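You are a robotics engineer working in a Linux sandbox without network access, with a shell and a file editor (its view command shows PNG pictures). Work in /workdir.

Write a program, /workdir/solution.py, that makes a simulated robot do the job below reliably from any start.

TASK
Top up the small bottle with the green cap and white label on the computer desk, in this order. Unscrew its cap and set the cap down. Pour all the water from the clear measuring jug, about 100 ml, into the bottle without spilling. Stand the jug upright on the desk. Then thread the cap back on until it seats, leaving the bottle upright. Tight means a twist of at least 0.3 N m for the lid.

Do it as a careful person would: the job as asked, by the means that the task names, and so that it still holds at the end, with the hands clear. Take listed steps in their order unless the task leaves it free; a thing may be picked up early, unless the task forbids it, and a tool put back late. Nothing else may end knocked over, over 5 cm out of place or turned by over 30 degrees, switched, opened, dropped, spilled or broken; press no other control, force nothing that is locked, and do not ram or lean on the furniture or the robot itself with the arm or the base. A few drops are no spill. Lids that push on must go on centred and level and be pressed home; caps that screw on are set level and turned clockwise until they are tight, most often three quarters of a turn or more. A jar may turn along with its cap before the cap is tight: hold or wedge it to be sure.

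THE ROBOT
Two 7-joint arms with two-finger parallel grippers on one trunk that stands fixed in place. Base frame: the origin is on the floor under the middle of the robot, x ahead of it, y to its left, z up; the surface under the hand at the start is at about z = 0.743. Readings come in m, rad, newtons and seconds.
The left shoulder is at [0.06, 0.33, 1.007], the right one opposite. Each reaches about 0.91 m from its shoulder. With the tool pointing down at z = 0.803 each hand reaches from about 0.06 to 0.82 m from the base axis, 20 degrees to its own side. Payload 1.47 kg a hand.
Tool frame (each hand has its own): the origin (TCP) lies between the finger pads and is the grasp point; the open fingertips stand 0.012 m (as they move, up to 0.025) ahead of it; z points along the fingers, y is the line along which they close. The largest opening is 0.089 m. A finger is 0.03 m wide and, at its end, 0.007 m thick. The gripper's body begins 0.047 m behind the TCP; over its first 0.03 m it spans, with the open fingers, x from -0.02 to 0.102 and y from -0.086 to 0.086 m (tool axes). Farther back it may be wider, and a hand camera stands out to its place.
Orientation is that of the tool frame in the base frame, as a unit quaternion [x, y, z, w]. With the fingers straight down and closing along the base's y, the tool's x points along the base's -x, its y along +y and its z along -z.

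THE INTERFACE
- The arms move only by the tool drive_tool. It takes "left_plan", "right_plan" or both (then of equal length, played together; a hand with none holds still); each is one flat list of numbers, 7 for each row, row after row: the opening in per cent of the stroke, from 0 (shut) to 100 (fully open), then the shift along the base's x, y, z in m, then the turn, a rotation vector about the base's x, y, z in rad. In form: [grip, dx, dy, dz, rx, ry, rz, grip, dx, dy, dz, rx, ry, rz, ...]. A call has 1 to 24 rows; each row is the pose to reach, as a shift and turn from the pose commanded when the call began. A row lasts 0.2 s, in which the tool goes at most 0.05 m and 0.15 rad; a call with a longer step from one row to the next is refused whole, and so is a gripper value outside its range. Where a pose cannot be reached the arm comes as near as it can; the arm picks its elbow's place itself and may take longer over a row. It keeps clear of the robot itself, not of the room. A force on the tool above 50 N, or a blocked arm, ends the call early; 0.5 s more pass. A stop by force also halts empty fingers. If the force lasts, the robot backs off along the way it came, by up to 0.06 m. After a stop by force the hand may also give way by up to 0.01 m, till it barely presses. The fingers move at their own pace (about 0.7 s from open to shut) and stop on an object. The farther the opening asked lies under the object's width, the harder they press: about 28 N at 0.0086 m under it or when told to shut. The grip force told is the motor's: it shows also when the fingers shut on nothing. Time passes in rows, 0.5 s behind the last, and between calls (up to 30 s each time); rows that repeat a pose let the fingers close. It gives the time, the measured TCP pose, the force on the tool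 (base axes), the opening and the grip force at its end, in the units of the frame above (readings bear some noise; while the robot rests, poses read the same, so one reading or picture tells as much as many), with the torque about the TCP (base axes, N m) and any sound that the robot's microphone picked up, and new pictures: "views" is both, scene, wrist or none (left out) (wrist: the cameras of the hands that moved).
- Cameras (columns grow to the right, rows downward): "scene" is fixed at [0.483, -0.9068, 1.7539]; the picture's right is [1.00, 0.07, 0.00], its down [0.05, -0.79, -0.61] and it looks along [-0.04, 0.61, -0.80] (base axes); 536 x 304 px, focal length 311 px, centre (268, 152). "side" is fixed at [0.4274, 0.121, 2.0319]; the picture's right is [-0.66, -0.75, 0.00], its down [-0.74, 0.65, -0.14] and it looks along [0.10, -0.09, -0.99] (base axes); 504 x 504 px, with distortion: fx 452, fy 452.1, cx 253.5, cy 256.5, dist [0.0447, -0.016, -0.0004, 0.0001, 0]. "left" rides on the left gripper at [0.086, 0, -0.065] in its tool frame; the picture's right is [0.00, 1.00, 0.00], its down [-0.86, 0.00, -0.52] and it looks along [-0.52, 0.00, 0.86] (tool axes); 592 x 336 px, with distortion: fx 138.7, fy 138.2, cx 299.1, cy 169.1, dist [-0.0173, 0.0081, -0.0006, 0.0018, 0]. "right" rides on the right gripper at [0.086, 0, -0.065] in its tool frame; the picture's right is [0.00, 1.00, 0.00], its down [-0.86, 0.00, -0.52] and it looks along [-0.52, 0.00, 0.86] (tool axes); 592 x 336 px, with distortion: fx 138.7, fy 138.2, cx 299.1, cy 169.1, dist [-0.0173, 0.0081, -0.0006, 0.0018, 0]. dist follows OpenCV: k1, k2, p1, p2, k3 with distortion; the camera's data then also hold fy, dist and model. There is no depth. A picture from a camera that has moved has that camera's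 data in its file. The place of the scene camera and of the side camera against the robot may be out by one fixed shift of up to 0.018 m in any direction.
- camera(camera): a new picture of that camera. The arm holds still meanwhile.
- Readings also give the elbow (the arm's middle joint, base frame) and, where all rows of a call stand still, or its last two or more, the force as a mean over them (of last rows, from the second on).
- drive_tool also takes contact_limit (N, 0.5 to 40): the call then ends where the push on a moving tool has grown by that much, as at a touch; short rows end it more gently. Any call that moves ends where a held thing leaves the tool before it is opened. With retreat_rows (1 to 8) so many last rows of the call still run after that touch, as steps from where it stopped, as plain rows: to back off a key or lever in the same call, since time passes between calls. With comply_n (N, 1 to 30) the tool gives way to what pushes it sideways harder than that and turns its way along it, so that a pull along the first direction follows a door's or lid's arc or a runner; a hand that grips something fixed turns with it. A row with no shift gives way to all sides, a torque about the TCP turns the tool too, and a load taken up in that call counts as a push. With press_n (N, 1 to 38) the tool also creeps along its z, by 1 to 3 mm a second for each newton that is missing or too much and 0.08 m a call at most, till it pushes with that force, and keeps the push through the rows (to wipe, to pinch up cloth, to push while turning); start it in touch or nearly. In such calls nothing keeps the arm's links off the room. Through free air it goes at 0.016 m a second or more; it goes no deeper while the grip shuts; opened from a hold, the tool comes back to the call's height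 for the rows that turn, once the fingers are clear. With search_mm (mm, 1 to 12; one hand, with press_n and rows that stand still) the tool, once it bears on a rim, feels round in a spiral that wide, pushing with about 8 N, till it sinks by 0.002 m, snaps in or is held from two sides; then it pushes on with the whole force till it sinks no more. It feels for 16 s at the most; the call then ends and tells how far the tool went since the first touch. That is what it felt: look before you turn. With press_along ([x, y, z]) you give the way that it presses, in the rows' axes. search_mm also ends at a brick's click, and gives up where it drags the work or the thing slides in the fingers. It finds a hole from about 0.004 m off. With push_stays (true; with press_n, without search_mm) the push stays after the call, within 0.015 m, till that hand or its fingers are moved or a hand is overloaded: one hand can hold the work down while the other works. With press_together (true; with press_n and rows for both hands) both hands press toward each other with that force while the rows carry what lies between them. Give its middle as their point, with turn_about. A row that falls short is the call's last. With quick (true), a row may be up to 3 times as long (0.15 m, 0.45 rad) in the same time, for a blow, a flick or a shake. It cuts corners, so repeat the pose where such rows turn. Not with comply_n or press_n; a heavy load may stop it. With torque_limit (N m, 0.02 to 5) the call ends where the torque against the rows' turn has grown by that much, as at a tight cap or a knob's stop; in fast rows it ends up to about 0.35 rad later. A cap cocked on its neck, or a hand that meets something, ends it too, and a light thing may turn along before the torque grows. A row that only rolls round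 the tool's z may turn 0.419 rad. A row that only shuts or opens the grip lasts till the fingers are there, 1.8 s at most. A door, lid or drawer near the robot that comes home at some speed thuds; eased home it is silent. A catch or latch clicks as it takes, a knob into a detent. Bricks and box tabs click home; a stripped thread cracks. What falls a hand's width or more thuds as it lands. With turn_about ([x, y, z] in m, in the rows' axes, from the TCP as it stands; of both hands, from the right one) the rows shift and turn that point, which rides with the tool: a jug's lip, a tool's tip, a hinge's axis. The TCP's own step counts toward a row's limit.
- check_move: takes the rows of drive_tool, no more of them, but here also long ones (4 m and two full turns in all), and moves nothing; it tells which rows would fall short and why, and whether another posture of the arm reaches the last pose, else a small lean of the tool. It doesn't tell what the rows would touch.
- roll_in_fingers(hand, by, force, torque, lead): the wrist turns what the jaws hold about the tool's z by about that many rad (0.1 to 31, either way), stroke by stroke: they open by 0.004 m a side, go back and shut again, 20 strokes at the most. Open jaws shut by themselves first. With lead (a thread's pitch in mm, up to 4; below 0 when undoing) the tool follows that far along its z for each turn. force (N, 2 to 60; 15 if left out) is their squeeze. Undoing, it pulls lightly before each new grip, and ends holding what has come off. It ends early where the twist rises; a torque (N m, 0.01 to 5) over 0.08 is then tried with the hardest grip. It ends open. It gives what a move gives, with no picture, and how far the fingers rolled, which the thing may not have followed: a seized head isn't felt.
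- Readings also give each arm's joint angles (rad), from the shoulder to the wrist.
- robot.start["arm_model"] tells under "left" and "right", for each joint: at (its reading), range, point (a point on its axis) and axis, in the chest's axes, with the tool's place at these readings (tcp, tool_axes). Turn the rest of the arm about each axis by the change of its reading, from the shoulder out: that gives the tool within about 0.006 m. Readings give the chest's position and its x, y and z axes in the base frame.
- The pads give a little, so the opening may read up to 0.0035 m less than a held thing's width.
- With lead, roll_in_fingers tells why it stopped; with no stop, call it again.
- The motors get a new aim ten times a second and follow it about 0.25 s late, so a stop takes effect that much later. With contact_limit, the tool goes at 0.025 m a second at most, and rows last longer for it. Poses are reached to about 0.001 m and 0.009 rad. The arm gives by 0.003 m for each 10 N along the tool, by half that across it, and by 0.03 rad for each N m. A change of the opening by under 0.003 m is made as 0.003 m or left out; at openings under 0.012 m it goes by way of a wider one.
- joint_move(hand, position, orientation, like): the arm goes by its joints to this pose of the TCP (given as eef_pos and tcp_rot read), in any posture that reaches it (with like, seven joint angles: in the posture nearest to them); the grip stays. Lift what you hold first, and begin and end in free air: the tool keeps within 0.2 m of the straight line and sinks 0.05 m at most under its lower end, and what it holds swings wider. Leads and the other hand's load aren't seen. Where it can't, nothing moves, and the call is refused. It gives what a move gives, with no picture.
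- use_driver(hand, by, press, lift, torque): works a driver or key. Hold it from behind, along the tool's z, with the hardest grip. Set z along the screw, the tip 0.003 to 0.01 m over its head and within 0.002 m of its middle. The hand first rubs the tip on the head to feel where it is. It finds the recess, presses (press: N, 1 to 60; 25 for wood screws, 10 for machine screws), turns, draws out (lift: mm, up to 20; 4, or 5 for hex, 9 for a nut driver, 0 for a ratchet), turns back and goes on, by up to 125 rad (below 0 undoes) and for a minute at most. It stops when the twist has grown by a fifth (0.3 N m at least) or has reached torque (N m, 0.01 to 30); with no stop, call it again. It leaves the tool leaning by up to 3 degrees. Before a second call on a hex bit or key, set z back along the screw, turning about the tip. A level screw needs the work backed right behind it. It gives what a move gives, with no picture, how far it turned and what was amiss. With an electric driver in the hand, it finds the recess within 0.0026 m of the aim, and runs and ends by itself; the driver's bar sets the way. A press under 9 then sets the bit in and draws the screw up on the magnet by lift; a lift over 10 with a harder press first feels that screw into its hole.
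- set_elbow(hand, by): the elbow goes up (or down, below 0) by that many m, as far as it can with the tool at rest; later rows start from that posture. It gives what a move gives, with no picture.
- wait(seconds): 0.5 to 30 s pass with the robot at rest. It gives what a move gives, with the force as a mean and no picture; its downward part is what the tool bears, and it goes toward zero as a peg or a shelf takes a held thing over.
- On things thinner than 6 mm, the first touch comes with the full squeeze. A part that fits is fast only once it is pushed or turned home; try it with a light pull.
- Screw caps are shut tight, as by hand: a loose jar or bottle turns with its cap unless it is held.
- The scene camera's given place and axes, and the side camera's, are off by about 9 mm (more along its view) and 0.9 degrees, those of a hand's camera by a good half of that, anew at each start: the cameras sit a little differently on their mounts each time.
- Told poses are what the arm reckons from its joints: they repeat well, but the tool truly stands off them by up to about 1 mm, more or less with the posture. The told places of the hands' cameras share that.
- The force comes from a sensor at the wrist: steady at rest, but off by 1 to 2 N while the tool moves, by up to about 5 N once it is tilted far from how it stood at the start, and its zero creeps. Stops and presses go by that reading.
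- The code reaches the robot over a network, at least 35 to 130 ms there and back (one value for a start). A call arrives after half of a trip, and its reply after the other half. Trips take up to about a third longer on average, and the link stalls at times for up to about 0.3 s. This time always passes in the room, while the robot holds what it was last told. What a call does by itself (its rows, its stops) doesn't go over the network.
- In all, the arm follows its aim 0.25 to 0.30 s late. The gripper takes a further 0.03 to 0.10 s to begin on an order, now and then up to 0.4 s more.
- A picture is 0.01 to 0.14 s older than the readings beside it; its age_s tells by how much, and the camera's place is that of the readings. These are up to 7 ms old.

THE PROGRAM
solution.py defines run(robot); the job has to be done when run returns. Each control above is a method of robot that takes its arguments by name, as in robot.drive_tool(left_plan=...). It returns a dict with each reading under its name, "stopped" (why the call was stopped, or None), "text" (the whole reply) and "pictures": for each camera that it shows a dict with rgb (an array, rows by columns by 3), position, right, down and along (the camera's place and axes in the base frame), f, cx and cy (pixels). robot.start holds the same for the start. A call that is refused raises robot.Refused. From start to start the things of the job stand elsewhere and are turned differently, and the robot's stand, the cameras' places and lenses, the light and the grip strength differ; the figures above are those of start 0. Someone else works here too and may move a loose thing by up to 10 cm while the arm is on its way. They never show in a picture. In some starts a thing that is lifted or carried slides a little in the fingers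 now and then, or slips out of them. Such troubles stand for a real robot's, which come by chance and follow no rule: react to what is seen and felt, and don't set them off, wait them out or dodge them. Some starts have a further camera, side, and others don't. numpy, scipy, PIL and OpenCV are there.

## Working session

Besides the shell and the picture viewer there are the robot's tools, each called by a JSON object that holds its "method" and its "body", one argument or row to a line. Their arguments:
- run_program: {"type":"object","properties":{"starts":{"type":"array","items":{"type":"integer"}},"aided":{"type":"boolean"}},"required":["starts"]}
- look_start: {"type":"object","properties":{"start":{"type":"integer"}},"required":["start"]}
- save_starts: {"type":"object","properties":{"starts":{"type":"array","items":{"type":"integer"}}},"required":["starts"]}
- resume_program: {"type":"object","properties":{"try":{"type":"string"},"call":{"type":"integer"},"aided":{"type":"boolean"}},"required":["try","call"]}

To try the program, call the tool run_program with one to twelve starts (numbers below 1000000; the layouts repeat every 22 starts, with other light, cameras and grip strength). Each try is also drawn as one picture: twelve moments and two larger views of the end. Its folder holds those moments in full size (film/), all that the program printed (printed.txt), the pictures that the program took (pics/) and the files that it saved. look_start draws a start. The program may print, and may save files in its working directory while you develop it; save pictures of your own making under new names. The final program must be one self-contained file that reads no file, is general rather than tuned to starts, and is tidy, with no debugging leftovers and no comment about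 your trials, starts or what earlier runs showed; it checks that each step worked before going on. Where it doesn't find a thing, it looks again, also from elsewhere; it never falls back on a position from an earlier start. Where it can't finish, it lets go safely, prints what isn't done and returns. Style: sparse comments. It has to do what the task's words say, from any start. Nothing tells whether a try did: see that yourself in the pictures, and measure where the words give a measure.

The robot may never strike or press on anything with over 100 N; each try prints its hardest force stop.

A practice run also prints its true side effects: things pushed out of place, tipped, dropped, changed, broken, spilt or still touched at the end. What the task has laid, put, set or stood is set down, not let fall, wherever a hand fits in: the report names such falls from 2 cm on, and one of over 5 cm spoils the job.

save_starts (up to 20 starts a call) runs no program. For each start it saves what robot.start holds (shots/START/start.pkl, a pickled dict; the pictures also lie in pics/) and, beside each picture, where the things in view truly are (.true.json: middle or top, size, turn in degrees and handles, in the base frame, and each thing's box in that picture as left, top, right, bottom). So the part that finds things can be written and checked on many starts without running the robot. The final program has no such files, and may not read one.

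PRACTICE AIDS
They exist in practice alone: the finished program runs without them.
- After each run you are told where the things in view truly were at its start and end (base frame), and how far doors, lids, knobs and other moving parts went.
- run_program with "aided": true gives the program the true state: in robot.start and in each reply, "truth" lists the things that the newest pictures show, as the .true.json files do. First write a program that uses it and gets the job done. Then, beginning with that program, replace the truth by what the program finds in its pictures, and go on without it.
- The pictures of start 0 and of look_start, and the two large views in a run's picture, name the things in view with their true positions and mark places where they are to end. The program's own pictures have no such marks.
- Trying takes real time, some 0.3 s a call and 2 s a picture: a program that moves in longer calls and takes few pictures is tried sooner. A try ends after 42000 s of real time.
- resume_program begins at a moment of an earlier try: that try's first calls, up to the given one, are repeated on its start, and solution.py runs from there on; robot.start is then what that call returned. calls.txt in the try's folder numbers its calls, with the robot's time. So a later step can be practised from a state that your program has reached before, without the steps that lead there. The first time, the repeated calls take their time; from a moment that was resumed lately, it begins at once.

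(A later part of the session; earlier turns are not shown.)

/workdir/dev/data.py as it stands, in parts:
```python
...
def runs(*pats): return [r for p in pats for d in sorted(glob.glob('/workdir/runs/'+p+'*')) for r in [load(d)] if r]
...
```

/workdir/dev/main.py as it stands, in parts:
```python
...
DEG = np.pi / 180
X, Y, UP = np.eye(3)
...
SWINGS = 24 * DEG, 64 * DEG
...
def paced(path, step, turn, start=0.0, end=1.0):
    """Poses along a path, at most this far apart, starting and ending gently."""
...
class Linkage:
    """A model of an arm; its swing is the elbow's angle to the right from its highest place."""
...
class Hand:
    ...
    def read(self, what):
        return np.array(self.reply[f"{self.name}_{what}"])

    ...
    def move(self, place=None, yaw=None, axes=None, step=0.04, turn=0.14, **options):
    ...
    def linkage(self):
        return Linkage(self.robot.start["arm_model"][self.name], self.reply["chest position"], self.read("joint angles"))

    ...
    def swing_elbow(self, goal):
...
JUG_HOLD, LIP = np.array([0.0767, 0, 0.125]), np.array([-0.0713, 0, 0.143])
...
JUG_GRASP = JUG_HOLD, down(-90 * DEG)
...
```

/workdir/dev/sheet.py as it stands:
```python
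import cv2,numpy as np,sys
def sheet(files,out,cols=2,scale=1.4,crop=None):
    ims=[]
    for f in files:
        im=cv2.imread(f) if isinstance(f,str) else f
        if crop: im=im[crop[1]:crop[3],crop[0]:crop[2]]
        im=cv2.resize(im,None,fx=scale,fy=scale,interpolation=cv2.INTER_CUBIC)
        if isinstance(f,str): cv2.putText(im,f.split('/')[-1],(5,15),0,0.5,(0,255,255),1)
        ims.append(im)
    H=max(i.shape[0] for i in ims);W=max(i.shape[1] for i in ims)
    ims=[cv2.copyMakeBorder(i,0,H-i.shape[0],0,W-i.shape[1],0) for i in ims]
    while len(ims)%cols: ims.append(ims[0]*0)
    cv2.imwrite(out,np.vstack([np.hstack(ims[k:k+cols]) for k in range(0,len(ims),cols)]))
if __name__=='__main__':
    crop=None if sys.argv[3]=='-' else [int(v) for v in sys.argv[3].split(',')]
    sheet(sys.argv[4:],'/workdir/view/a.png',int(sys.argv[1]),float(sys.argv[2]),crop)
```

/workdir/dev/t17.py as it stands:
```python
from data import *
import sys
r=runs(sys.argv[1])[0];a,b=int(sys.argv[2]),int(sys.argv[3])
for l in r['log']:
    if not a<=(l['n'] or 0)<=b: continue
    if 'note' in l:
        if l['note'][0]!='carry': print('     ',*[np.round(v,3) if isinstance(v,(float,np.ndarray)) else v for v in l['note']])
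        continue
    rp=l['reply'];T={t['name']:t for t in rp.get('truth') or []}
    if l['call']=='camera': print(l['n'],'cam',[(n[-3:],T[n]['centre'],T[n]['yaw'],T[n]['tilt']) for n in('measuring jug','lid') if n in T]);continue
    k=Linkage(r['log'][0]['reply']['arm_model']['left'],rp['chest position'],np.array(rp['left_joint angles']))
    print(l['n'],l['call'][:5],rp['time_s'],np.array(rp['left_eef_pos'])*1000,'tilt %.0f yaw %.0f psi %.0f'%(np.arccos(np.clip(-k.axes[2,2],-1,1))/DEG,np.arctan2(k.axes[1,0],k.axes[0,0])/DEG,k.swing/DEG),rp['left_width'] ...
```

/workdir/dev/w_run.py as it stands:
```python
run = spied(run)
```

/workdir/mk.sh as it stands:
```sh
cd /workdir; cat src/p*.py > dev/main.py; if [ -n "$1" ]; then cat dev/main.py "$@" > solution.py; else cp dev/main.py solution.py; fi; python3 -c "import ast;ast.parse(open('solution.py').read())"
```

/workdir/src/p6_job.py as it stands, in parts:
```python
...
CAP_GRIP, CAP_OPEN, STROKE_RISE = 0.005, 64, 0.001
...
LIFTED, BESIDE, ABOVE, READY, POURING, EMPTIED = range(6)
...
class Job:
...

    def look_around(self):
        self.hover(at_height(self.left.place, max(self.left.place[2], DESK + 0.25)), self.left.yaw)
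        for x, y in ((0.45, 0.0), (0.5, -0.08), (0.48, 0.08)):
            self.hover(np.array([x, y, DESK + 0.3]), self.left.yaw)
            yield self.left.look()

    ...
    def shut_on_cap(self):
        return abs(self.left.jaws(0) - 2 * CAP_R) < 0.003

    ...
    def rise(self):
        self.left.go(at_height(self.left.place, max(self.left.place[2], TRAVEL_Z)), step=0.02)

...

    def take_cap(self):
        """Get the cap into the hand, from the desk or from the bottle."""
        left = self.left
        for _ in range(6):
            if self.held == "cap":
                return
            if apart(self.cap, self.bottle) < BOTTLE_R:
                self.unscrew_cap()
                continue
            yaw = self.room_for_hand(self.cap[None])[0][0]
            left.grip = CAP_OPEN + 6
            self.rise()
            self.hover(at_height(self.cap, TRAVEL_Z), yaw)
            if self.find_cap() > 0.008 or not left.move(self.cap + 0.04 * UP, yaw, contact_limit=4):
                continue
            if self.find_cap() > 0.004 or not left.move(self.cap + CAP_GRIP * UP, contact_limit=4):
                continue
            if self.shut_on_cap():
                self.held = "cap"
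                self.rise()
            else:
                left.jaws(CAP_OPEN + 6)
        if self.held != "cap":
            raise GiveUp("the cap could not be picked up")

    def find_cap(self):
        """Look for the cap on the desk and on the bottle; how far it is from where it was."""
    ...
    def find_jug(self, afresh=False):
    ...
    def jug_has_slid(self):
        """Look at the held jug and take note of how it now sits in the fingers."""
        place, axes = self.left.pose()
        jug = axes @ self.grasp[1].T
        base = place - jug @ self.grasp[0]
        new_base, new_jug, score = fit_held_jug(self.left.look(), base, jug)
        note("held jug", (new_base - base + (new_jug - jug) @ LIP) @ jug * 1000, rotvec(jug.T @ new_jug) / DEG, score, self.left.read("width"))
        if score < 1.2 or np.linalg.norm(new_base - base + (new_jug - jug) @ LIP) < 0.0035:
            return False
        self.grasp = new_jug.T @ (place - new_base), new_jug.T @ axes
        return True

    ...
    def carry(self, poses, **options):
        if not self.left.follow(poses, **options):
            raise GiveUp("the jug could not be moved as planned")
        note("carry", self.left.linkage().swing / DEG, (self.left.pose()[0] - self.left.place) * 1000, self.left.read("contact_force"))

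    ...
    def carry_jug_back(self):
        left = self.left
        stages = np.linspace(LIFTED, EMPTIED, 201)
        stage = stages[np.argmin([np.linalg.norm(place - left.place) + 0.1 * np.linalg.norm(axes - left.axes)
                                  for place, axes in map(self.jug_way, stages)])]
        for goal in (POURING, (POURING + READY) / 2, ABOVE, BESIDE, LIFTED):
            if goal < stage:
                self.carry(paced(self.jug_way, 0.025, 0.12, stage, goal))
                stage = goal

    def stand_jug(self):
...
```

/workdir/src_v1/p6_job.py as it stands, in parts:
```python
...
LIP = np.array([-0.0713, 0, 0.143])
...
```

```bash
cd /workdir/dev && cat > t19.py <<'E'
from data import *
import sys
for r in runs(*sys.argv[1:]):
    log=[l for l in r['log'] if 'call' in l and 'left_joint angles' in l['reply']]
    model=log[0]['reply']['arm_model']['left'];out=[]
    for l in log:
        k=Linkage(model,l['reply']['chest position'],np.array(l['reply']['left_joint angles']))
        if np.hypot(*k.elbow[:2])<.15: out.append('%d%s t%.0f p%.0f %s'%(l['n'],'S' if l['call']=='set_elbow' else '',np.arccos(-k.axes[2,2])/DEG,k.swing/DEG,(k.elbow*1000).astype(int)))
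    print(r['name'],' | '.join(out))
E
python3 t19.py 019_ | sed 's/  */ /g'
```

```text
019_start10 6 t0 p58 [ 98 87 1174] | 9 t0 p53 [ 29 104 1198] | 12 t0 p53 [ 72 92 1186] | 14 tnan p53 [ 71 92 1186] | 15 tnan p53 [ 71 92 1186] | 17 tnan p53 [ 71 92 1186] | 19 tnan p53 [ 71 92 1186] | 20 tnan p53 [ 71 92 1186] | 22 t0 p47 [ 24 142 1235] | 26 t0 p40 [ 82 124 1220] | 27 t0 p40 [ 83 117 1213] | 28 t0 p41 [ 83 108 1204] | 29 t0 p41 [ 84 108 1204] | 30 t0 p55 [ 64 79 1167] | 31 t0 p55 [ 64 79 1167] | 32 t0 p40 [ 84 110 1206] | 33 t0 p40 [ 84 110 1206] | 34 t0 p56 [ 63 78 1165] | 35 t0 p56 [ 63 78 1165] | 36 t0 p41 [ 83 108 1204] | 37 t0 p41 [ 83 108 1204] | 38 t0 p55 [ 64 79 1167] | 39 t0 p56 [ 64 78 1166] | 40 tnan p41 [ 82 108 1204] | 41 t0 p41 [ 82 108 1204] | 42 tnan p56 [ 64 78 1166] | 43 tnan p56 [ 63 81 1170] | 44 t0 p56 [ 64 89 1182] | 64 t15 p54 [ 106 101 1191] | 67 t50 p59 [ 26 78 1163] | 72 t91 p53 [ -36 96 1164] | 73 t118 p54 [ -52 72 1104] | 74 t91 p40 [ -4 114 1201] | 75 t74 p32 [ 37 140 1235] | 77S t50 p49 [ 39 100 1195] | 99 tnan p57 [ 64 87 1178] | 101 tnan p57 [ 64 82 1171] | 102 tnan p58 [ 63 77 1164] | 103 t0 p57 [ 60 76 1162] | 104 t0 p39 [ 85 113 1209] | 105 tnan p39 [ 85 113 1209] | 106 t0 p54 [ 65 81 1170] | 107 tnan p54 [ 65 81 1170] | 110 t0 p51 [ 69 88 1179] | 111 t0 p51 [ 69 88 1179]
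019_start11 6 t0 p60 [ 50 86 1177] | 9 t0 p53 [ -2 113 1201] | 11S t0 p40 [ 19 141 1233] | 12 t0 p56 [ 35 92 1183] | 14 t0 p56 [ 34 91 1183] | 15 t0 p56 [ 34 91 1183] | 17 t0 p56 [ 34 91 1183] | 19 t0 p56 [ 34 91 1183] | 20 t0 p56 [ 34 91 1183] | 22 t0 p49 [ 62 127 1224] | 26 t0 p45 [ 38 120 1217] | 27 t0 p46 [ 38 110 1206] | 28 t0 p45 [ 38 105 1200] | 29 t0 p45 [ 39 104 1200] | 30 t0 p61 [ 18 75 1156] | 31 t0 p61 [ 17 75 1156] | 32 t0 p46 [ 38 104 1199] | 33 t0 p46 [ 38 104 1199] | 34 t0 p60 [ 18 76 1157] | 35 t0 p60 [ 17 76 1157] | 36 t0 p45 [ 40 104 1200] | 37 t0 p45 [ 40 104 1200] | 38 t0 p61 [ 18 74 1154] | 39 t0 p61 [ 18 75 1154] | 40 t0 p45 [ 38 105 1201] | 41 t0 p45 [ 39 105 1201] | 42 t0 p61 [ 17 75 1155] | 43 t0 p61 [ 18 78 1160] | 44 t0 p61 [ 20 85 1172] | 51 t0 p50 [ 25 128 1223] | 53 t0 p51 [ -13 132 1217] | 55 t0 p51 [ -12 130 1215] | 56 t0 p50 [ -3 121 1210] | 58 t0 p50 [ -3 121 1210] | 59 t0 p50 [ -3 121 1210] | 60 t0 p50 [ -4 122 1209] | 61 t0 p50 [ -10 128 1214] | 62 t0 p50 [ -10 128 1214] | 63S t0 p61 [ -16 98 1177] | 67 t50 p53 [ -4 101 1186] | 77 t93 p52 [ -64 108 1162] | 78 t120 p43 [ -46 80 1128] | 79 t93 p29 [ 2 130 1220] | 81S t76 p47 [ -33 120 1196] | 83S t52 p52 [ -4 104 1190] | 85 t3 p54 [ -3 117 1205] | 86 t3 p57 [ -7 107 1192] | 88 t2 p60 [ -27 105 1181] | 90 t2 p60 [ -27 105 1181] | 91 t2 p60 [ -26 100 1175] | 92 t2 p60 [ -25 99 1174] | 93 t2 p60 [ -25 99 1174] | 94 t2 p60 [ -25 99 1174] | 95 t2 p61 [ -30 109 1186] | 96 t0 p58 [ 24 104 1198] | 98 t0 p58 [ 24 104 1198] | 101 t0 p53 [ 127 70 1135] | 103 t0 p54 [ 133 63 1118] | 104 t0 p54 [ 132 63 1118] | 106 t0 p65 [ 17 79 1161] | 108 t0 p65 [ 16 74 1153] | 109 t0 p64 [ 15 72 1149] | 110 t0 p63 [ 19 71 1149] | 111 t0 p45 [ 42 105 1201] | 112 t0 p45 [ 42 105 1201] | 113 t0 p60 [ 18 76 1157] |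 114 t0 p60 [ 20 76 1158] | 115 t0 p41 [ 45 113 1211] | 116 t0 p41 [ 47 113 1211] | 117 t0 p57 [ 22 82 1167] | 118 t0 p57 [ 23 82 1168] | 119 t0 p40 [ 50 117 1215] | 120 t0 p39 [ 50 118 1215] | 121 t0 p39 [ 50 118 1216] | 122 t0 p39 [ 51 119 1217] | 123 t0 p39 [ 52 120 1218] | 124 t0 p38 [ 52 120 1218] | 125 t0 p38 [ 53 121 1219] | 126 t0 p38 [ 54 122 1219] | 127 t0 p37 [ 55 123 1220] | 128 t0 p37 [ 56 123 1221] | 129 t0 p37 [ 56 124 1221] | 130 t0 p37 [ 57 124 1222]
019_start21 6 t0 p61 [ -17 104 1185] | 12 t0 p57 [ -34 119 1195] | 14 t0 p57 [ -34 119 1195] | 15 t0 p57 [ -35 120 1195] | 17 t0 p57 [ -34 119 1195] | 19 t0 p57 [ -34 119 1195] | 20 t0 p57 [ -34 119 1195] | 22 t0 p51 [ -13 142 1226] | 28 t0 p43 [ -18 142 1224] | 29 t0 p43 [ -18 142 1224] | 30 t0 p61 [ -47 102 1165] | 31 t0 p61 [ -47 102 1166] | 32 t0 p44 [ -19 141 1223] | 33 t0 p44 [ -19 141 1223] | 34 t0 p61 [ -47 103 1167] | 35 t0 p62 [ -48 101 1163] | 36 t0 p44 [ -18 140 1222] | 37 t0 p44 [ -20 140 1222] | 38 t0 p61 [ -46 102 1166] | 39 t0 p62 [ -49 101 1162] | 40 t0 p45 [ -20 139 1221] | 41 t0 p45 [ -20 139 1221] | 42 t0 p62 [ -48 102 1165] | 43 t0 p62 [ -47 104 1169] | 44 t0 p63 [ -46 110 1177] | 46 t0 p37 [ 89 117 1213] | 47 t0 p37 [ 99 101 1194] | 48 t0 p37 [ 100 100 1191] | 49 t0 p37 [ 100 100 1191] | 51S t0 p55 [ 50 99 1195] | 54S t0 p50 [ 32 128 1224] | 55 t0 p49 [ 67 124 1221] | 57 t0 p49 [ 66 118 1216] | 58 t0 p48 [ 77 113 1210] | 60 t0 p48 [ 76 113 1210] | 61 t0 p48 [ 76 113 1210] | 62 t0 p48 [ 76 113 1210] | 63 t0 p49 [ 67 118 1216] | 64 tnan p49 [ 68 118 1216] | 65 t15 p65 [ -5 87 1167] | 68 t50 p65 [ -82 112 1151] | 74 t118 p23 [ -25 116 1195] | 86S t15 p54 [ -4 116 1204] | 99 t0 p62 [ 49 84 1174] | 101 t0 p62 [ 53 58 1129] | 103 t0 p62 [ 60 53 1117] | 104 t0 p62 [ 60 53 1117] | 105 t0 p62 [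 48 82 1172] | 107 t0 p62 [ -47 113 1180] | 109 tnan p61 [ -47 107 1173] | 110 t0 p61 [ -47 105 1170] | 111 t1 p60 [ -46 104 1169] | 113 t0 p41 [ -12 149 1232] | 114 t0 p59 [ -46 107 1174] | 115 t0 p59 [ -45 108 1175] | 118 t0 p57 [ -42 111 1181] | 119 t0 p57 [ -42 111 1181]
019_start3 6 t0 p53 [ 94 95 1186] | 9 t0 p52 [ 28 107 1202] | 11 t0 p66 [ 49 71 1154] | 13 t0 p66 [ 49 71 1154] | 14 t0 p66 [ 49 71 1154] | 16 t0 p66 [ 49 71 1154] | 18 t0 p66 [ 49 71 1154] | 19 t0 p66 [ 49 71 1154] | 21 tnan p62 [ 38 96 1191] | 25 t0 p55 [ 56 90 1184] | 26 t0 p55 [ 54 85 1176] | 27 t0 p54 [ 55 80 1169] | 28 t0 p54 [ 55 80 1169] | 29S t0 p39 [ 77 111 1208] | 30 t0 p54 [ 55 82 1171] | 31 t0 p54 [ 55 82 1172] | 32 t0 p39 [ 77 111 1208] | 33 t0 p39 [ 77 111 1208] | 34 t0 p54 [ 56 82 1172] | 35 t0 p54 [ 56 82 1172] | 36 t0 p39 [ 77 112 1209] | 37 t0 p39 [ 77 111 1208] | 38 t0 p54 [ 56 82 1173] | 39 t0 p54 [ 56 82 1173] | 40 t0 p39 [ 77 111 1208] | 41 t0 p39 [ 77 111 1208] | 42 tnan p54 [ 55 82 1172] | 43 tnan p54 [ 55 85 1176] | 44 tnan p54 [ 56 93 1187] | 63S t0 p61 [ -24 101 1177] | 68 t50 p64 [ 9 70 1144] | 73 t91 p49 [ -37 102 1173] | 74 t118 p54 [ -59 74 1102] | 75 t91 p40 [ -11 114 1199] | 76 t74 p30 [ 32 144 1238] | 78S t50 p49 [ 27 102 1195] | 80 t0 p47 [ -23 145 1225] | 85 t4 p48 [ -37 143 1218] | 86 t4 p48 [ -37 143 1217] | 87 t4 p48 [ -37 143 1217] | 88 t4 p48 [ -37 143 1217] | 90 t0 p51 [ -18 141 1223] | 92 t0 p51 [ -18 141 1223] | 107 t0 p61 [ 52 80 1169] | 109 t0 p62 [ 50 72 1156] | 110 t0 p61 [ 50 70 1152] | 111 t0 p61 [ 51 68 1149] | 112 t0 p43 [ 71 101 1197] | 113 t0 p43 [ 71 102 1198] | 114 t0 p58 [ 51 74 1160] | 115 t0 p58 [ 52 75 1160] | 116 t0 p39 [ 76 111 1208] | 117 t0 p39 [ 76 111 1209] | 118 t0 p54 [ 56 82 1171] | 119 t0 p54 [ 56 82 1171] | 120 t0 p36 [ 82 118 1215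] | 121 t0 p36 [ 82 118 1215] | 122 t0 p36 [ 83 119 1216] | 123 t0 p36 [ 83 119 1216] | 124 t0 p36 [ 83 120 1216] | 125 t0 p35 [ 84 121 1217] | 126 t0 p35 [ 84 121 1218] | 127 t0 p35 [ 85 122 1218]
019_start4 6 t0 p59 [ 94 87 1176] | 9 t0 p54 [ 27 104 1198] | 12 t0 p55 [ 72 92 1186] | 14 t0 p54 [ 72 93 1186] | 15 t0 p54 [ 72 93 1186] | 17 t0 p54 [ 72 93 1186] | 19 t0 p54 [ 72 93 1186] | 20 t0 p54 [ 72 93 1186] | 22 t0 p48 [ 70 129 1226] | 26 t0 p42 [ 76 122 1219] | 27 t0 p44 [ 76 112 1209] | 28 t0 p44 [ 78 105 1201] | 29 t0 p43 [ 78 106 1202] | 30 t0 p58 [ 61 76 1162] | 31 t0 p58 [ 61 76 1162] | 32 t0 p44 [ 78 105 1201] | 33 t0 p44 [ 78 105 1201] | 34 t0 p58 [ 61 76 1162] | 35 t0 p58 [ 61 76 1162] | 36 t0 p43 [ 78 107 1203] | 37 t0 p43 [ 78 107 1203] | 38 t0 p59 [ 61 74 1160] | 39 t0 p59 [ 60 75 1160] | 40 t0 p44 [ 77 105 1201] | 41 t0 p44 [ 77 105 1201] | 42 t0 p58 [ 60 76 1162] | 43 t0 p59 [ 59 76 1162] | 44 t0 p59 [ 61 86 1177] | 66 t50 p56 [ 27 85 1173] | 71 t91 p59 [ -53 93 1148] | 72 t118 p60 [ -68 76 1093] | 73 t91 p44 [ -19 113 1194] | 74 t74 p34 [ 27 143 1236] | 76S t50 p49 [ 37 103 1198] | 101 t0 p59 [ 60 85 1177] | 103 t0 p58 [ 59 81 1170] | 104 t0 p59 [ 59 73 1158] | 105 t0 p41 [ 82 112 1208] | 106 t0 p41 [ 81 112 1208] | 107 t0 p56 [ 61 80 1169] | 108 t0 p56 [ 62 80 1169] | 111 t0 p53 [ 66 86 1177] | 112 t0 p53 [ 66 86 1178]
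019_start6 9 t0 p54 [ 54 100 1197] | 12 t0 p54 [ 93 95 1187] | 14 t0 p54 [ 92 95 1187] | 15 t0 p54 [ 92 95 1187] | 17 t0 p54 [ 92 95 1187] | 19 t0 p54 [ 92 95 1187] | 20 t0 p54 [ 92 95 1187] | 22 t0 p49 [ 14 138 1230] | 30 t0 p56 [ 91 80 1166] | 31 t0 p56 [ 91 80 1166] | 34 t0 p55 [ 91 81 1167] | 35 t0 p55 [ 91 81 1167] | 38 t0 p55 [ 91 81 1168] | 39 t0 p55 [ 90 81 1168] | 42 t0 p56 [ 89 80 1166] | 43 t0 p56 [ 89 82 1170] | 44 t0 p55 [ 90 93 1185] | 52 t0 p56 [ -35 128 1204] | 54 t0 p51 [ -2 128 1217] | 56 t0 p51 [ 0 127 1216] | 57 t0 p49 [ 11 123 1215] | 59 t0 p49 [ 11 123 1215] | 60 t0 p49 [ 11 123 1215] | 61 t0 p49 [ 11 123 1215] | 62 t0 p50 [ 2 125 1215] | 63 t0 p50 [ 1 125 1215] | 66 t50 p58 [ 52 77 1164] | 71 t91 p63 [ -41 79 1132] | 72 t118 p53 [ -34 70 1119] | 73 t91 p37 [ 16 121 1215] | 75S t74 p48 [ 13 105 1197] | 77S t50 p50 [ 60 97 1193] | 80 t0 p57 [ 3 105 1194] | 82 t0 p56 [ 3 105 1194] | 83 t0 p56 [ 9 99 1189] | 84 t0 p56 [ 10 99 1189] | 85 t0 p56 [ 10 99 1189] | 86 t0 p56 [ 10 99 1189] | 87 t0 p58 [ 0 107 1195] | 88 t0 p63 [ -32 108 1183] | 90 t0 p63 [ -31 108 1184] | 99 t0 p58 [ 89 86 1175] | 101 t0 p58 [ 89 81 1168] | 102 t0 p59 [ 89 74 1156] | 105 t0 p55 [ 90 81 1167] | 106 t0 p55 [ 90 81 1167] | 109 t0 p51 [ 95 89 1178] | 110 t0 p51 [ 94 89 1178]
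019_start8 6 tnan p59 [ 16 99 1190] | 9 t0 p60 [ -47 125 1194] | 12 tnan p56 [ -1 111 1199] | 14 tnan p56 [ -2 111 1199] | 15 tnan p56 [ -2 111 1199] | 17 tnan p56 [ -1 111 1199] | 19 tnan p56 [ -1 111 1199] | 20 tnan p56 [ -2 111 1199] | 22 tnan p52 [ 13 129 1222] | 26 tnan p44 [ 2 146 1234] | 27 tnan p44 [ 6 139 1230] | 28 tnan p43 [ 10 133 1224] | 29 tnan p43 [ 10 133 1224] | 30 tnan p60 [ -11 90 1169] | 31 tnan p60 [ -11 91 1169] | 32 tnan p42 [ 11 135 1227] | 33 tnan p42 [ 11 135 1227] | 34 tnan p61 [ -12 90 1168] | 35 tnan p61 [ -13 90 1167] | 36 tnan p43 [ 10 135 1227] | 37 tnan p43 [ 10 134 1226] | 38 tnan p61 [ -12 90 1168] | 39 tnan p61 [ -12 90 1168] | 40 tnan p43 [ 9 134 1226] | 41 tnan p43 [ 9 134 1226] | 42 tnan p61 [ -11 89 1167] | 43 tnan p61 [ -14 92 1171] | 44 tnan p62 [ -14 99 1180] | 65 t15 p51 [ 48 116 1214] | 68 t50 p65 [ -51 95 1152] | 74 t118 p35 [ -54 121 1186] | 84S t50 p52 [ -35 127 1203] | 86S t15 p48 [ 48 124 1222] | 108 tnan p55 [ -9 116 1203] | 110 tnan p54 [ -7 111 1197] | 111 tnan p54 [ -5 105 1191] | 114 tnan p52 [ -4 109 1196] | 115 tnan p53 [ -4 109 1196] | 118 tnan p51 [ -2 113 1201] | 119 tnan p51 [ -2 113 1201]
019_start9 6 t0 p60 [ 29 93 1185] | 9 t0 p58 [ -36 121 1196] | 12 t0 p55 [ 4 108 1197] | 14 t0 p55 [ 3 108 1197] | 15 t0 p55 [ 3 108 1197] | 17 t0 p55 [ 3 108 1197] | 19 t0 p55 [ 3 108 1197] | 20 t0 p55 [ 3 108 1197] | 27 t0 p40 [ 21 141 1233] | 28 t0 p40 [ 25 133 1227] | 29 t0 p40 [ 25 133 1227] | 30 t0 p58 [ -1 91 1174] | 31 t0 p58 [ -1 91 1174] | 32 t0 p41 [ 24 131 1225] | 33 t0 p41 [ 24 131 1226] | 34 t0 p58 [ -2 91 1173] | 35 t0 p58 [ -2 91 1173] | 36 t0 p41 [ 24 132 1226] | 37 t0 p40 [ 24 133 1227] | 38 t0 p58 [ -1 91 1174] | 39 t0 p58 [ -1 91 1174] | 40 t0 p41 [ 22 130 1224] | 41 t0 p41 [ 22 130 1224] | 42 t0 p59 [ -3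 89 1170] | 43 t0 p59 [ -4 92 1174] | 44 t0 p59 [ -3 102 1187] | 51S t0 p61 [ 98 84 1170] | 54S t0 p48 [ -11 147 1230] | 55 t0 p44 [ 33 141 1235] | 57 t0 p44 [ 34 139 1234] | 58 t0 p44 [ 45 129 1226] | 60 t0 p44 [ 45 129 1226] | 61 t0 p44 [ 45 129 1226] | 62 t0 p44 [ 45 129 1226] | 63 t0 p45 [ 34 134 1229] | 64 t0 p45 [ 34 134 1229] | 65 t15 p56 [ 46 101 1196] | 68 t50 p62 [ -39 97 1163] | 76 t118 p36 [ -48 107 1172] | 82S t50 p58 [ -36 106 1177] | 84S t15 p49 [ 48 120 1217] | 97 t0 p61 [ 98 83 1169] | 99 t0 p61 [ 103 60 1124] | 101 t0 p62 [ 109 54 1108] | 102 t0 p62 [ 109 54 1108] | 103 t0 p61 [ 98 83 1169] | 105 t0 p51 [ 4 120 1211] | 107 t0 p51 [ 5 114 1204] | 108 t0 p51 [ 6 111 1201] | 109 t1 p50 [ 7 110 1200] | 112 t0 p48 [ 10 115 1207] | 113 t0 p48 [ 10 115 1206] | 116 t0 p45 [ 14 121 1214] | 117 t0 p45 [ 15 120 1213] | 129S t0 p45 [ 15 121 1215] | 130 t0 p44 [ 12 139 1230] | 131 t0 p44 [ 12 139 1230] | 132 t0 p44 [ 12 139 1230] | 133 t0 p44 [ 13 148 1238] | 134 t0 p44 [ 13 148 1238] | 135 t0 p44 [ 13 148 1238] | 136 t0 p44 [ 13 148 1238] | 137 t0 p44 [ 13 148 1238]/workdir/dev/t19.py:8: RuntimeWarning: invalid value encountered in arccos
  if np.hypot(*k.elbow[:2])<.15: out.append('%d%s t%.0f p%.0f %s'%(l['n'],'S' if l['call']=='set_elbow' else '',np.arccos(-k.axes[2,2])/DEG,k.swing/DEG,(k.elbow*1000).astype(int)))
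```

```bash
cd /workdir && ls runs/019_start3 | head -20; cd dev; python3 t17.py 019_start3 86 100 | sed 's/  */ /g' | cut -c1-200
```

```text
calls.txt
film
film.png
log.pkl
pics
printed.txt
solution.py
86 drive 152.2 [391.5 142. 880.4] tilt 4 yaw 62 psi 48 0.0483 [0.2, 0.3, -1.5] [0.9, -0.9, -3.2] 
 touch [0. 0. 4.1]
87 drive 153.4 [391.6 141.9 880.4] tilt 4 yaw 62 psi 48 0.0548 [0.2, 0.2, 0.0] [1.4, -0.8, -3.2] 
88 drive 154.6 [391.6 141.9 880.4] tilt 4 yaw 62 psi 48 0.0668 [0.4, 0.2, 0.0] [1.1, -0.7, -3.1] 
89 drive 155.8 [391.4 142.1 933.2] tilt 4 yaw 62 psi 51 0.0668 [-0.1, 0.2, -0.1] [1.3, -0.9, -3.1] 
90 drive 156.8 [405.6 93. 958.2] tilt 0 yaw 62 psi 51 0.0668 [0.4, 0.0, 0.0] [0.6, -0.3, -3.3] 
91 cam [('jug', [0.449, 0.114, 0.815], 146.0, 0), ('lid', [0.562, -0.029, 0.753], -37.0, 0)]
 stood [-0.7 1.1 0. ] 0.836
 STEP screw the cap on
92 drive 158.2 [405.5 93.3 957.9] tilt 0 yaw 62 psi 51 0.0619 [0.1, 0.2, -0.2] [0.8, -0.7, -3.4] 
93 drive 159.8 [563.7 -24.4 933.1] tilt 0 yaw 65 psi 52 0.0619 [-0.4, 0.0, 0.0] [1.1, -0.5, -2.8] 
94 cam [('jug', [0.476, 0.08, 0.815], 147.0, 0), ('lid', [0.562, -0.029, 0.753], -37.0, 0)]
 cap [ 0.6 -0. 0.8] 0.008
95 drive 160.9 [563.4 -23.5 932.4] tilt 0 yaw 65 psi 52 0.0619 [0.1, 0.3, -0.1] [1.3, -0.8, -3.2] 
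96 drive 162.7 [560. -31.1 932.3] tilt 0 yaw 20 psi 45 0.0619 [0.0, 0.1, -0.1] [1.6, -0.7, -3.2] 
97 cam [('jug', [0.476, 0.08, 0.815], 147.0, 0), ('lid', [0.562, -0.029, 0.753], -37.0, 0)]
 cap [ 0.6 -0. 0.8] 0.002
98 drive 167.3 [559.4 -30.2 851.2] tilt 0 yaw 20 psi 45 0.0619 [0.1, 0.1, 0.0] [1.2, -1.1, -3.2] 
99 drive 168.9 [559.6 -29.4 933.5] tilt 0 yaw 20 psi 45 0.0619 [0.3, -0.2, 0.6] [1.2, -0.8, -3.3] 
100 drive 170.7 [559.4 -28.8 933.5] tilt 0 yaw 65 psi 51 0.0619 [0.0, 0.1, -0.1] [1.2, -0.9, -3.0] 
```

```bash
cd /workdir/dev && cat t10.py t16.py; cat > t20.py <<'E'
from data import *
import sys
for r in runs(*sys.argv[1:]):
    print(r['name'])
    for l in r['log']:
        if 'call' in l and 'left_eef_pos' in l['reply']: rp=l['reply']
        if l.get('call')=='camera': T={t['name']:t for t in l['reply'].get('truth') or []}
        if l.get('note',[0])[0]=='held jug':
            p=np.array(rp['left_eef_pos']);R=Rotation.from_quat(rp['left_tcp_rot']).as_matrix();J=R@JUG_GRASP[1].T
            t=T.get('measuring jug');n=l['note']
            print('  ',l['n'],'t%.0f'%(np.arccos(np.clip(J[2,2],-1,1))/DEG),n[1],n[2],'s%.2f'%n[3],n[4],'| true c',((np.array(t['centre'])-p)@J+JUG_HOLD-[.0147,0,.0725])*1000 if t else '',t and t['tilt'])
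E
python3 t20.py 019_ | sed 's/  */ /g'
```

```text
from data import *
import sys
def held(*pats):
    out=[]
    for r in runs(*pats):
        for l in r['log']:
            if 'call' not in l: continue
            if 'left_eef_pos' in l['reply']: rp=l['reply']
            if l.get('call')=='camera' and l['args']['camera']=='left' and abs(rp['left_width']-.0492)<.0015:
                T={t['name']:t for t in l['reply'].get('truth') or []}
                p=np.array(rp['left_eef_pos']);R=Rotation.from_quat(rp['left_tcp_rot']).as_matrix()
                out.append(dict(name=r['name'],n=l['n'],p=p,R=R,T=T.get('measuring jug'),w=rp['left_width'],view=View(l['reply']['pictures']['left'],r['mount'])))
    return out
def draw(v,strokes,crop=(240,90,592,300),s=2.5):
    im=cv2.resize(show(v.rgb.astype(float),1.5)[crop[1]:crop[3],crop[0]:crop[2]],None,fx=s,fy=s,interpolation=cv2.INTER_CUBIC)
    for q in (v.project(strokes.mean(-2))+.5-crop[:2])*s-.5: cv2.circle(im,tuple(np.round(q).astype(int).tolist()),1,(0,0,255),-1)
    return im
if __name__=='__main__':
    H=held('018');ims=[]
    for h in H:
        J=h['R']@JUG_GRASP[1].T;o=h['p']-J@JUG_GRASP[0]
        if h['T']['tilt'] in range(47,55): ims.append(draw(h['view'],o+JUG_LINES@J.T));print(h['name'],h['view'].focal,h['view'].project(o+J@LIP))
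    sheet(ims,'../view/a.png',2,1)
    print([round(pickle.load(open(f'../shots/{s}/start.pkl','rb'))['pictures']['left']['f']) for s in range(40)])
from t10 import *
H=held('018');A=[];B=[];C=[]
for h in H:
    J=h['R']@down(-90*DEG).T;o=h['p']-J@[.0767,0,.126]
    b,a,s=fit_held_jug(h['view'],o,J);A.append(s)
    if 45<h['T']['tilt']<60: print(h['name'],(b+a@LIP-o-J@LIP)@J*1000,round(s,2))
    if h['T']['tilt']<10:
        B.append(fit_held_jug(h['view'],o+J@[.012,0,0],J)[2]);C.append(fit_held_jug(h['view'],o+J@[0,.02,0],J)[2])
print(np.sort(A)[:6]*10,np.sort(B)*10,np.sort(C)*10)
N=[]
for r in runs('018'):
    for v in r['V'][:4]:
        p=v['pic'];J=np.column_stack([p['right'],p['down'],p['along']])@np.array([[0,1,0],[-.857,0,-.515],[-.515,0,.857]]);tcp=p['position']-J@[.086,0,-.065];J=J@down(-90*DEG).T
        N.append(fit_held_jug(v['view'],tcp-J@JUG_HOLD,J)[2])
print(np.sort(N)*10)
import json
bad=[]
for s in range(40):
    S=pickle.load(open(f'../shots/{s}/start.pkl','rb'));T={}
    for c in S['pictures']: T.update({t['name']:t for t in json.load(open(f'../shots/{s}/pics/000_{c}.true.json'))['things']})
    bad.append([round(apart(f[0][0],T['lid']['centre'])*1000) if f else -1 for c in('left','right','scene') for f in [caps_in(View(S['pictures'][c]),CAP_TOP,SEALED_CAP)]])
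print(bad)
l=[x for x in pickle.load(open('../runs/018_start8/log.pkl','rb')) if 'call' in x]
q=np.array(l[80]['reply']['left_joint angles']);k=Linkage(l[0]['reply']['arm_model']['left'],l[0]['reply']['chest position'],q);p0,R0=k.place,k.axes;print(k.swing/DEG,(k.place-l[80]['reply']['left_eef_pos'])*1000)
k.swing_to(14*DEG);q1=k.angles;print(k.swing/DEG,q,q1);k.set((q+q1)/2);print((k.place-p0)*1000,rotvec(k.axes@R0.T)/DEG)
019_start10
 65 t15 [-0.9 2.2 -2.1] [ 0.7 -0.7 -1.6] s1.90 0.0499 | true c [-0.4 1.2 -0.2] 15
 69 t50 [-1.3 0.5 -1.9] [-0. -0. 0.] s2.07 0.0499 | true c [-0.5 1.1 -0.3] 50
 71 t57 [-0.8 2.1 -2.2] [ 0.3 -0.4 -1.3] s2.33 0.0499 | true c [-0.2 0.5 -0.3] 57
 81 t0 [-0.2 -2.1 -2.2] [ 0.1 -0.5 1.9] s1.62 0.0495 | true c [ 0.3 0.9 -0.2] 0
019_start11
 66 t15 [ 0.1 0.8 -0.1] [-0.1 0.5 -0.5] s1.26 0.0499 | true c [ 0.5 -1.2 0.4] 14
 69 t50 [-0.4 -1.3 3.5] [-0. 2. 0.5] s1.34 0.0499 | true c [ 0.1 -0.8 0.4] 49
 71 t52 [-0.1 2.6 -4.1] [ 0. -1.6 -0.9] s1.42 0.0499 | true c [ 0.7 -0.1 -0.1] 52
 73 t50 [-0.5 -1.5 4.3] [0.4 2. 1.1] s1.36 0.0499 | true c [ 0. -0.1 -0.1] 50
 76 t59 [ 0.6 0.4 -3.4] [-0.9 -1.6 -0.3] s1.55 0.0499 | true c [ 0. -0.8 0.8] 59
 87 t3 [ -2.4 5.4 -14.8] [-0.7 -4.4 -3.5] s1.55 0.0493 | true c [ 2.1 -1.9 -4.7] 6
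 89 t2 [ 0.7 -1.9 -1. ] [ 1.2 -1.2 1.5] s1.39 0.0493 | true c [ 2.1 -1.4 -5.4] 2
019_start21
 66 t15 [-0.5 1.6 -1.6] [-0.6 -0.5 -0.6] s1.57 0.0497 | true c [ 0.1 -0.2 -0.6] 15
 70 t50 [-1.3 1.9 -2.3] [-0.5 -0.6 -0.6] s1.65 0.0497 | true c [ 0.9 -0.2 -0.7] 50
 72 t57 [-0.9 1.7 -1.7] [-0.7 -0.5 -0.9] s1.85 0.0497 | true c [ 0.5 -0.7 -0.6] 57
 88 t0 [0.5 9.3 7.9] [ 1.4 2.2 -4.6] s1.18 0.0507 | true c [-2.1 -0.2 5.9] 3
019_start3
 65 t15 [-1. 2.9 -2.3] [ 0.7 -0.2 -0.9] s1.89 0.0496 | true c [ 1.2 -0.2 -0.2] 15
 67 t15 [-0.9 -1.7 -0.8] [ 0.1 -0.4 0.2] s1.95 0.0496 | true c [ 0.6 -1.6 -0.8] 15
 70 t50 [-0.4 -3. 0.4] [-0.9 0.4 1.4] s2.20 0.0496 | true c [-0.2 -0.8 -0.3] 50
 72 t57 [ 0.3 -1.3 -0.7] [-0.9 0.1 0.5] s2.36 0.0496 | true c [ 0.2 -0.6 -0.9] 57
 81 t0 [ -1. 3.1 -16.8] [-0. -4. -4.1] s1.86 0.0487 | true c [ 2.6 -1.8 -11. ] 4
 83 t4 [-1.6 -0.5 -0.1] [0. 0.4 0.8] s1.85 0.0487 | true c [ 3. -2.4 -10.8] 1
019_start4
 65 t15 [ 1.4 1.7 -1.2] [ 0.3 0.2 -0.7] s1.34 0.0496 | true c [ 0.6 -1.1 -0.4] 15
 68 t50 [-0.5 0.3 -1.9] [0.2 0.1 0.1] s1.57 0.0496 | true c [ 0.6 -0.3 -0.4] 50
 70 t57 [ 0.3 1.9 -2.1] [ 0.6 -0.6 -1.2] s1.76 0.0496 | true c [ 1.1 -0.5 -0.4] 57
 79 t0 [-0.2 1. -6. ] [-0.7 -1.5 0.4] s1.20 0.0496 | true c [ 0.5 -0.8 -0.7] 1
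 81 t1 [-0.8 4.8 -0.5] [ 0.2 -0.6 -3. ] s1.22 0.0496 | true c [ 0.5 -0.1 -0.7] 1
 83 t2 [ 0.4 -7.1 -0. ] [-0.8 1. 4.5] s1.20 0.0496 | true c [ 0.4 -1.4 -1.1] 2
019_start6
 65 t15 [ 0.7 -0.2 -0.8] [ 1.2 -0.3 -0.9] s1.95 0.0497 | true c [ 0.5 -0.2 -0.8] 16
 68 t50 [-0.2 0.8 -2.9] [ 1.1 -0.4 -0.1] s2.30 0.0497 | true c [ 2.1 1. -1.3] 50
 70 t57 [-0.5 0.5 -2.8] [ 1.3 -0.5 -0.5] s2.43 0.0497 | true c [ 0.9 -0.2 -2.1] 57
 81 t0 [-0.3 0.6 -0.5] [ 3.1 -1.1 -0.1] s1.51 0.0497 | true c [ 0.3 -0.5 -0.7] 1
019_start8
 66 t15 [0.1 1.5 0.9] [0.1 0.6 0.1] s1.19 0.0495 | true c [-0.6 1.1 -0.3] 15
 70 t50 [-0.1 -0. 0.2] [-0.2 0.4 0.8] s1.46 0.0495 | true c [0.8 1. 0.5] 50
 72 t57 [-0.2 0.8 0.6] [-0.2 0.5 0.3] s1.58 0.0495 | true c [0.3 1.1 0.6] 57
 88 t0 [-0.2 12.7 0.4] [ 0.1 0.1 -2.6] s1.21 0.0515 | true c [-2.7 1.3 8.9] 6
 90 t0 [ 0.9 2.7 -0.7] [ 0.6 0.2 -0.3] s1.27 0.0515 | true c [-3.1 1.2 9.3] 6
019_start9
 66 t15 [ 0. 0.8 -1.9] [ 0.6 -0.6 -1.4] s1.79 0.0496 | true c [ 1. -1.6 -0.7] 15
 70 t50 [-1.6 1.1 -3.4] [ 0.3 -0.1 -0.2] s2.00 0.0496 | true c [-0.1 0.2 -1.2] 50
 72 t50 [0.4 0.3 0.5] [-0. 0. -0.7] s2.08 0.0496 | true c [ 0.4 -0.5 -0.7] 50
 74 t57 [0.3 1. 1.3] [ 0.3 -0.2 -1.3] s2.37 0.0496 | true c [-0.8 -0.7 0. ] 57
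 86 t0 [ 0.3 -2.5 0.9] [ 0.7 -0.1 1.2] s1.78 0.0496 | true c [ 0.6 -1.3 -0.3] 0
```

```bash
cd /workdir && python3 - <<'E'
p='src/p6_job.py';s=open(p).read()
s=s.replace("""                self.carry(paced(self.jug_way, 0.025, 0.12, stage, goal))
                stage = goal
""","""                # With the jug on its side, the trunk leaves the elbow little room to swing.
                self.carry(paced(self.jug_way, 0.025, 0.12, stage, goal), unbroken=goal > READY)
                if goal == POURING and left.linkage().swing < SWINGS[0]:
                    left.swing_elbow(SWINGS[0])
                stage = goal
""")
s=s.replace("(new_jug - jug) @ LIP) < 0.0035","(new_jug - jug) @ LIP) < 0.006")
old=s[s.index("            if self.find_cap() > 0.008 or"):s.index("            if self.shut_on_cap():\n                self.held = \"cap\"")]
new="""            if not self.close_in_on_cap(yaw):
                continue
"""
s=s.replace(old,new)
s=s.replace('''    def take_cap(self):
''','''    def close_in_on_cap(self, yaw):
        """Bring the open fingers down round the cap on the desk; False if it has moved or something is in the way."""
        for height, tolerance in ((0.04, 0.01), (CAP_GRIP, 0.004)):
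            if self.find_cap() > tolerance:
                return False
            if not self.left.move(self.cap + height * UP, yaw, contact_limit=4):
                self.find_jug(afresh=True)
                return False
        return True

    def take_cap(self):
''')
open(p,'w').write(s)
E
sh mk.sh dev/w_log.py dev/w_run.py; sed -n '/def close_in_on_cap/,/def find_cap/p' src/p6_job.py
```

```text
    def close_in_on_cap(self, yaw):
        """Bring the open fingers down round the cap on the desk; False if it has moved or something is in the way."""
        for height, tolerance in ((0.04, 0.01), (CAP_GRIP, 0.004)):
            if self.find_cap() > tolerance:
                return False
            if not self.left.move(self.cap + height * UP, yaw, contact_limit=4):
                self.find_jug(afresh=True)
                return False
        return True

    def take_cap(self):
        """Get the cap into the hand, from the desk or from the bottle."""
        left = self.left
        for _ in range(6):
            if self.held == "cap":
                return
            if apart(self.cap, self.bottle) < BOTTLE_R:
                self.unscrew_cap()
                continue
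            yaw = self.room_for_hand(self.cap[None])[0][0]
            left.grip = CAP_OPEN + 6
            self.rise()
            self.hover(at_height(self.cap, TRAVEL_Z), yaw)
            if not self.close_in_on_cap(yaw):
                continue
            if self.shut_on_cap():
                self.held = "cap"
                self.rise()
            else:
                left.jaws(CAP_OPEN + 6)
        if self.held != "cap":
            raise GiveUp("the cap could not be picked up")

    def find_cap(self):
```

```bash
cd /workdir && python3 - <<'E'
p='src/p6_job.py';s=open(p).read()
s=s.replace("""    def look_around(self):
""","""    def look_around(self):
        self.rise()
""")
s=s.replace("""            self.rise()
            self.find_jug(afresh=True)
""","""            self.find_jug(afresh=True)
""")
open(p,'w').write(s)
E
sh mk.sh dev/w_log.py dev/w_run.py
```

```text
(no output)
```

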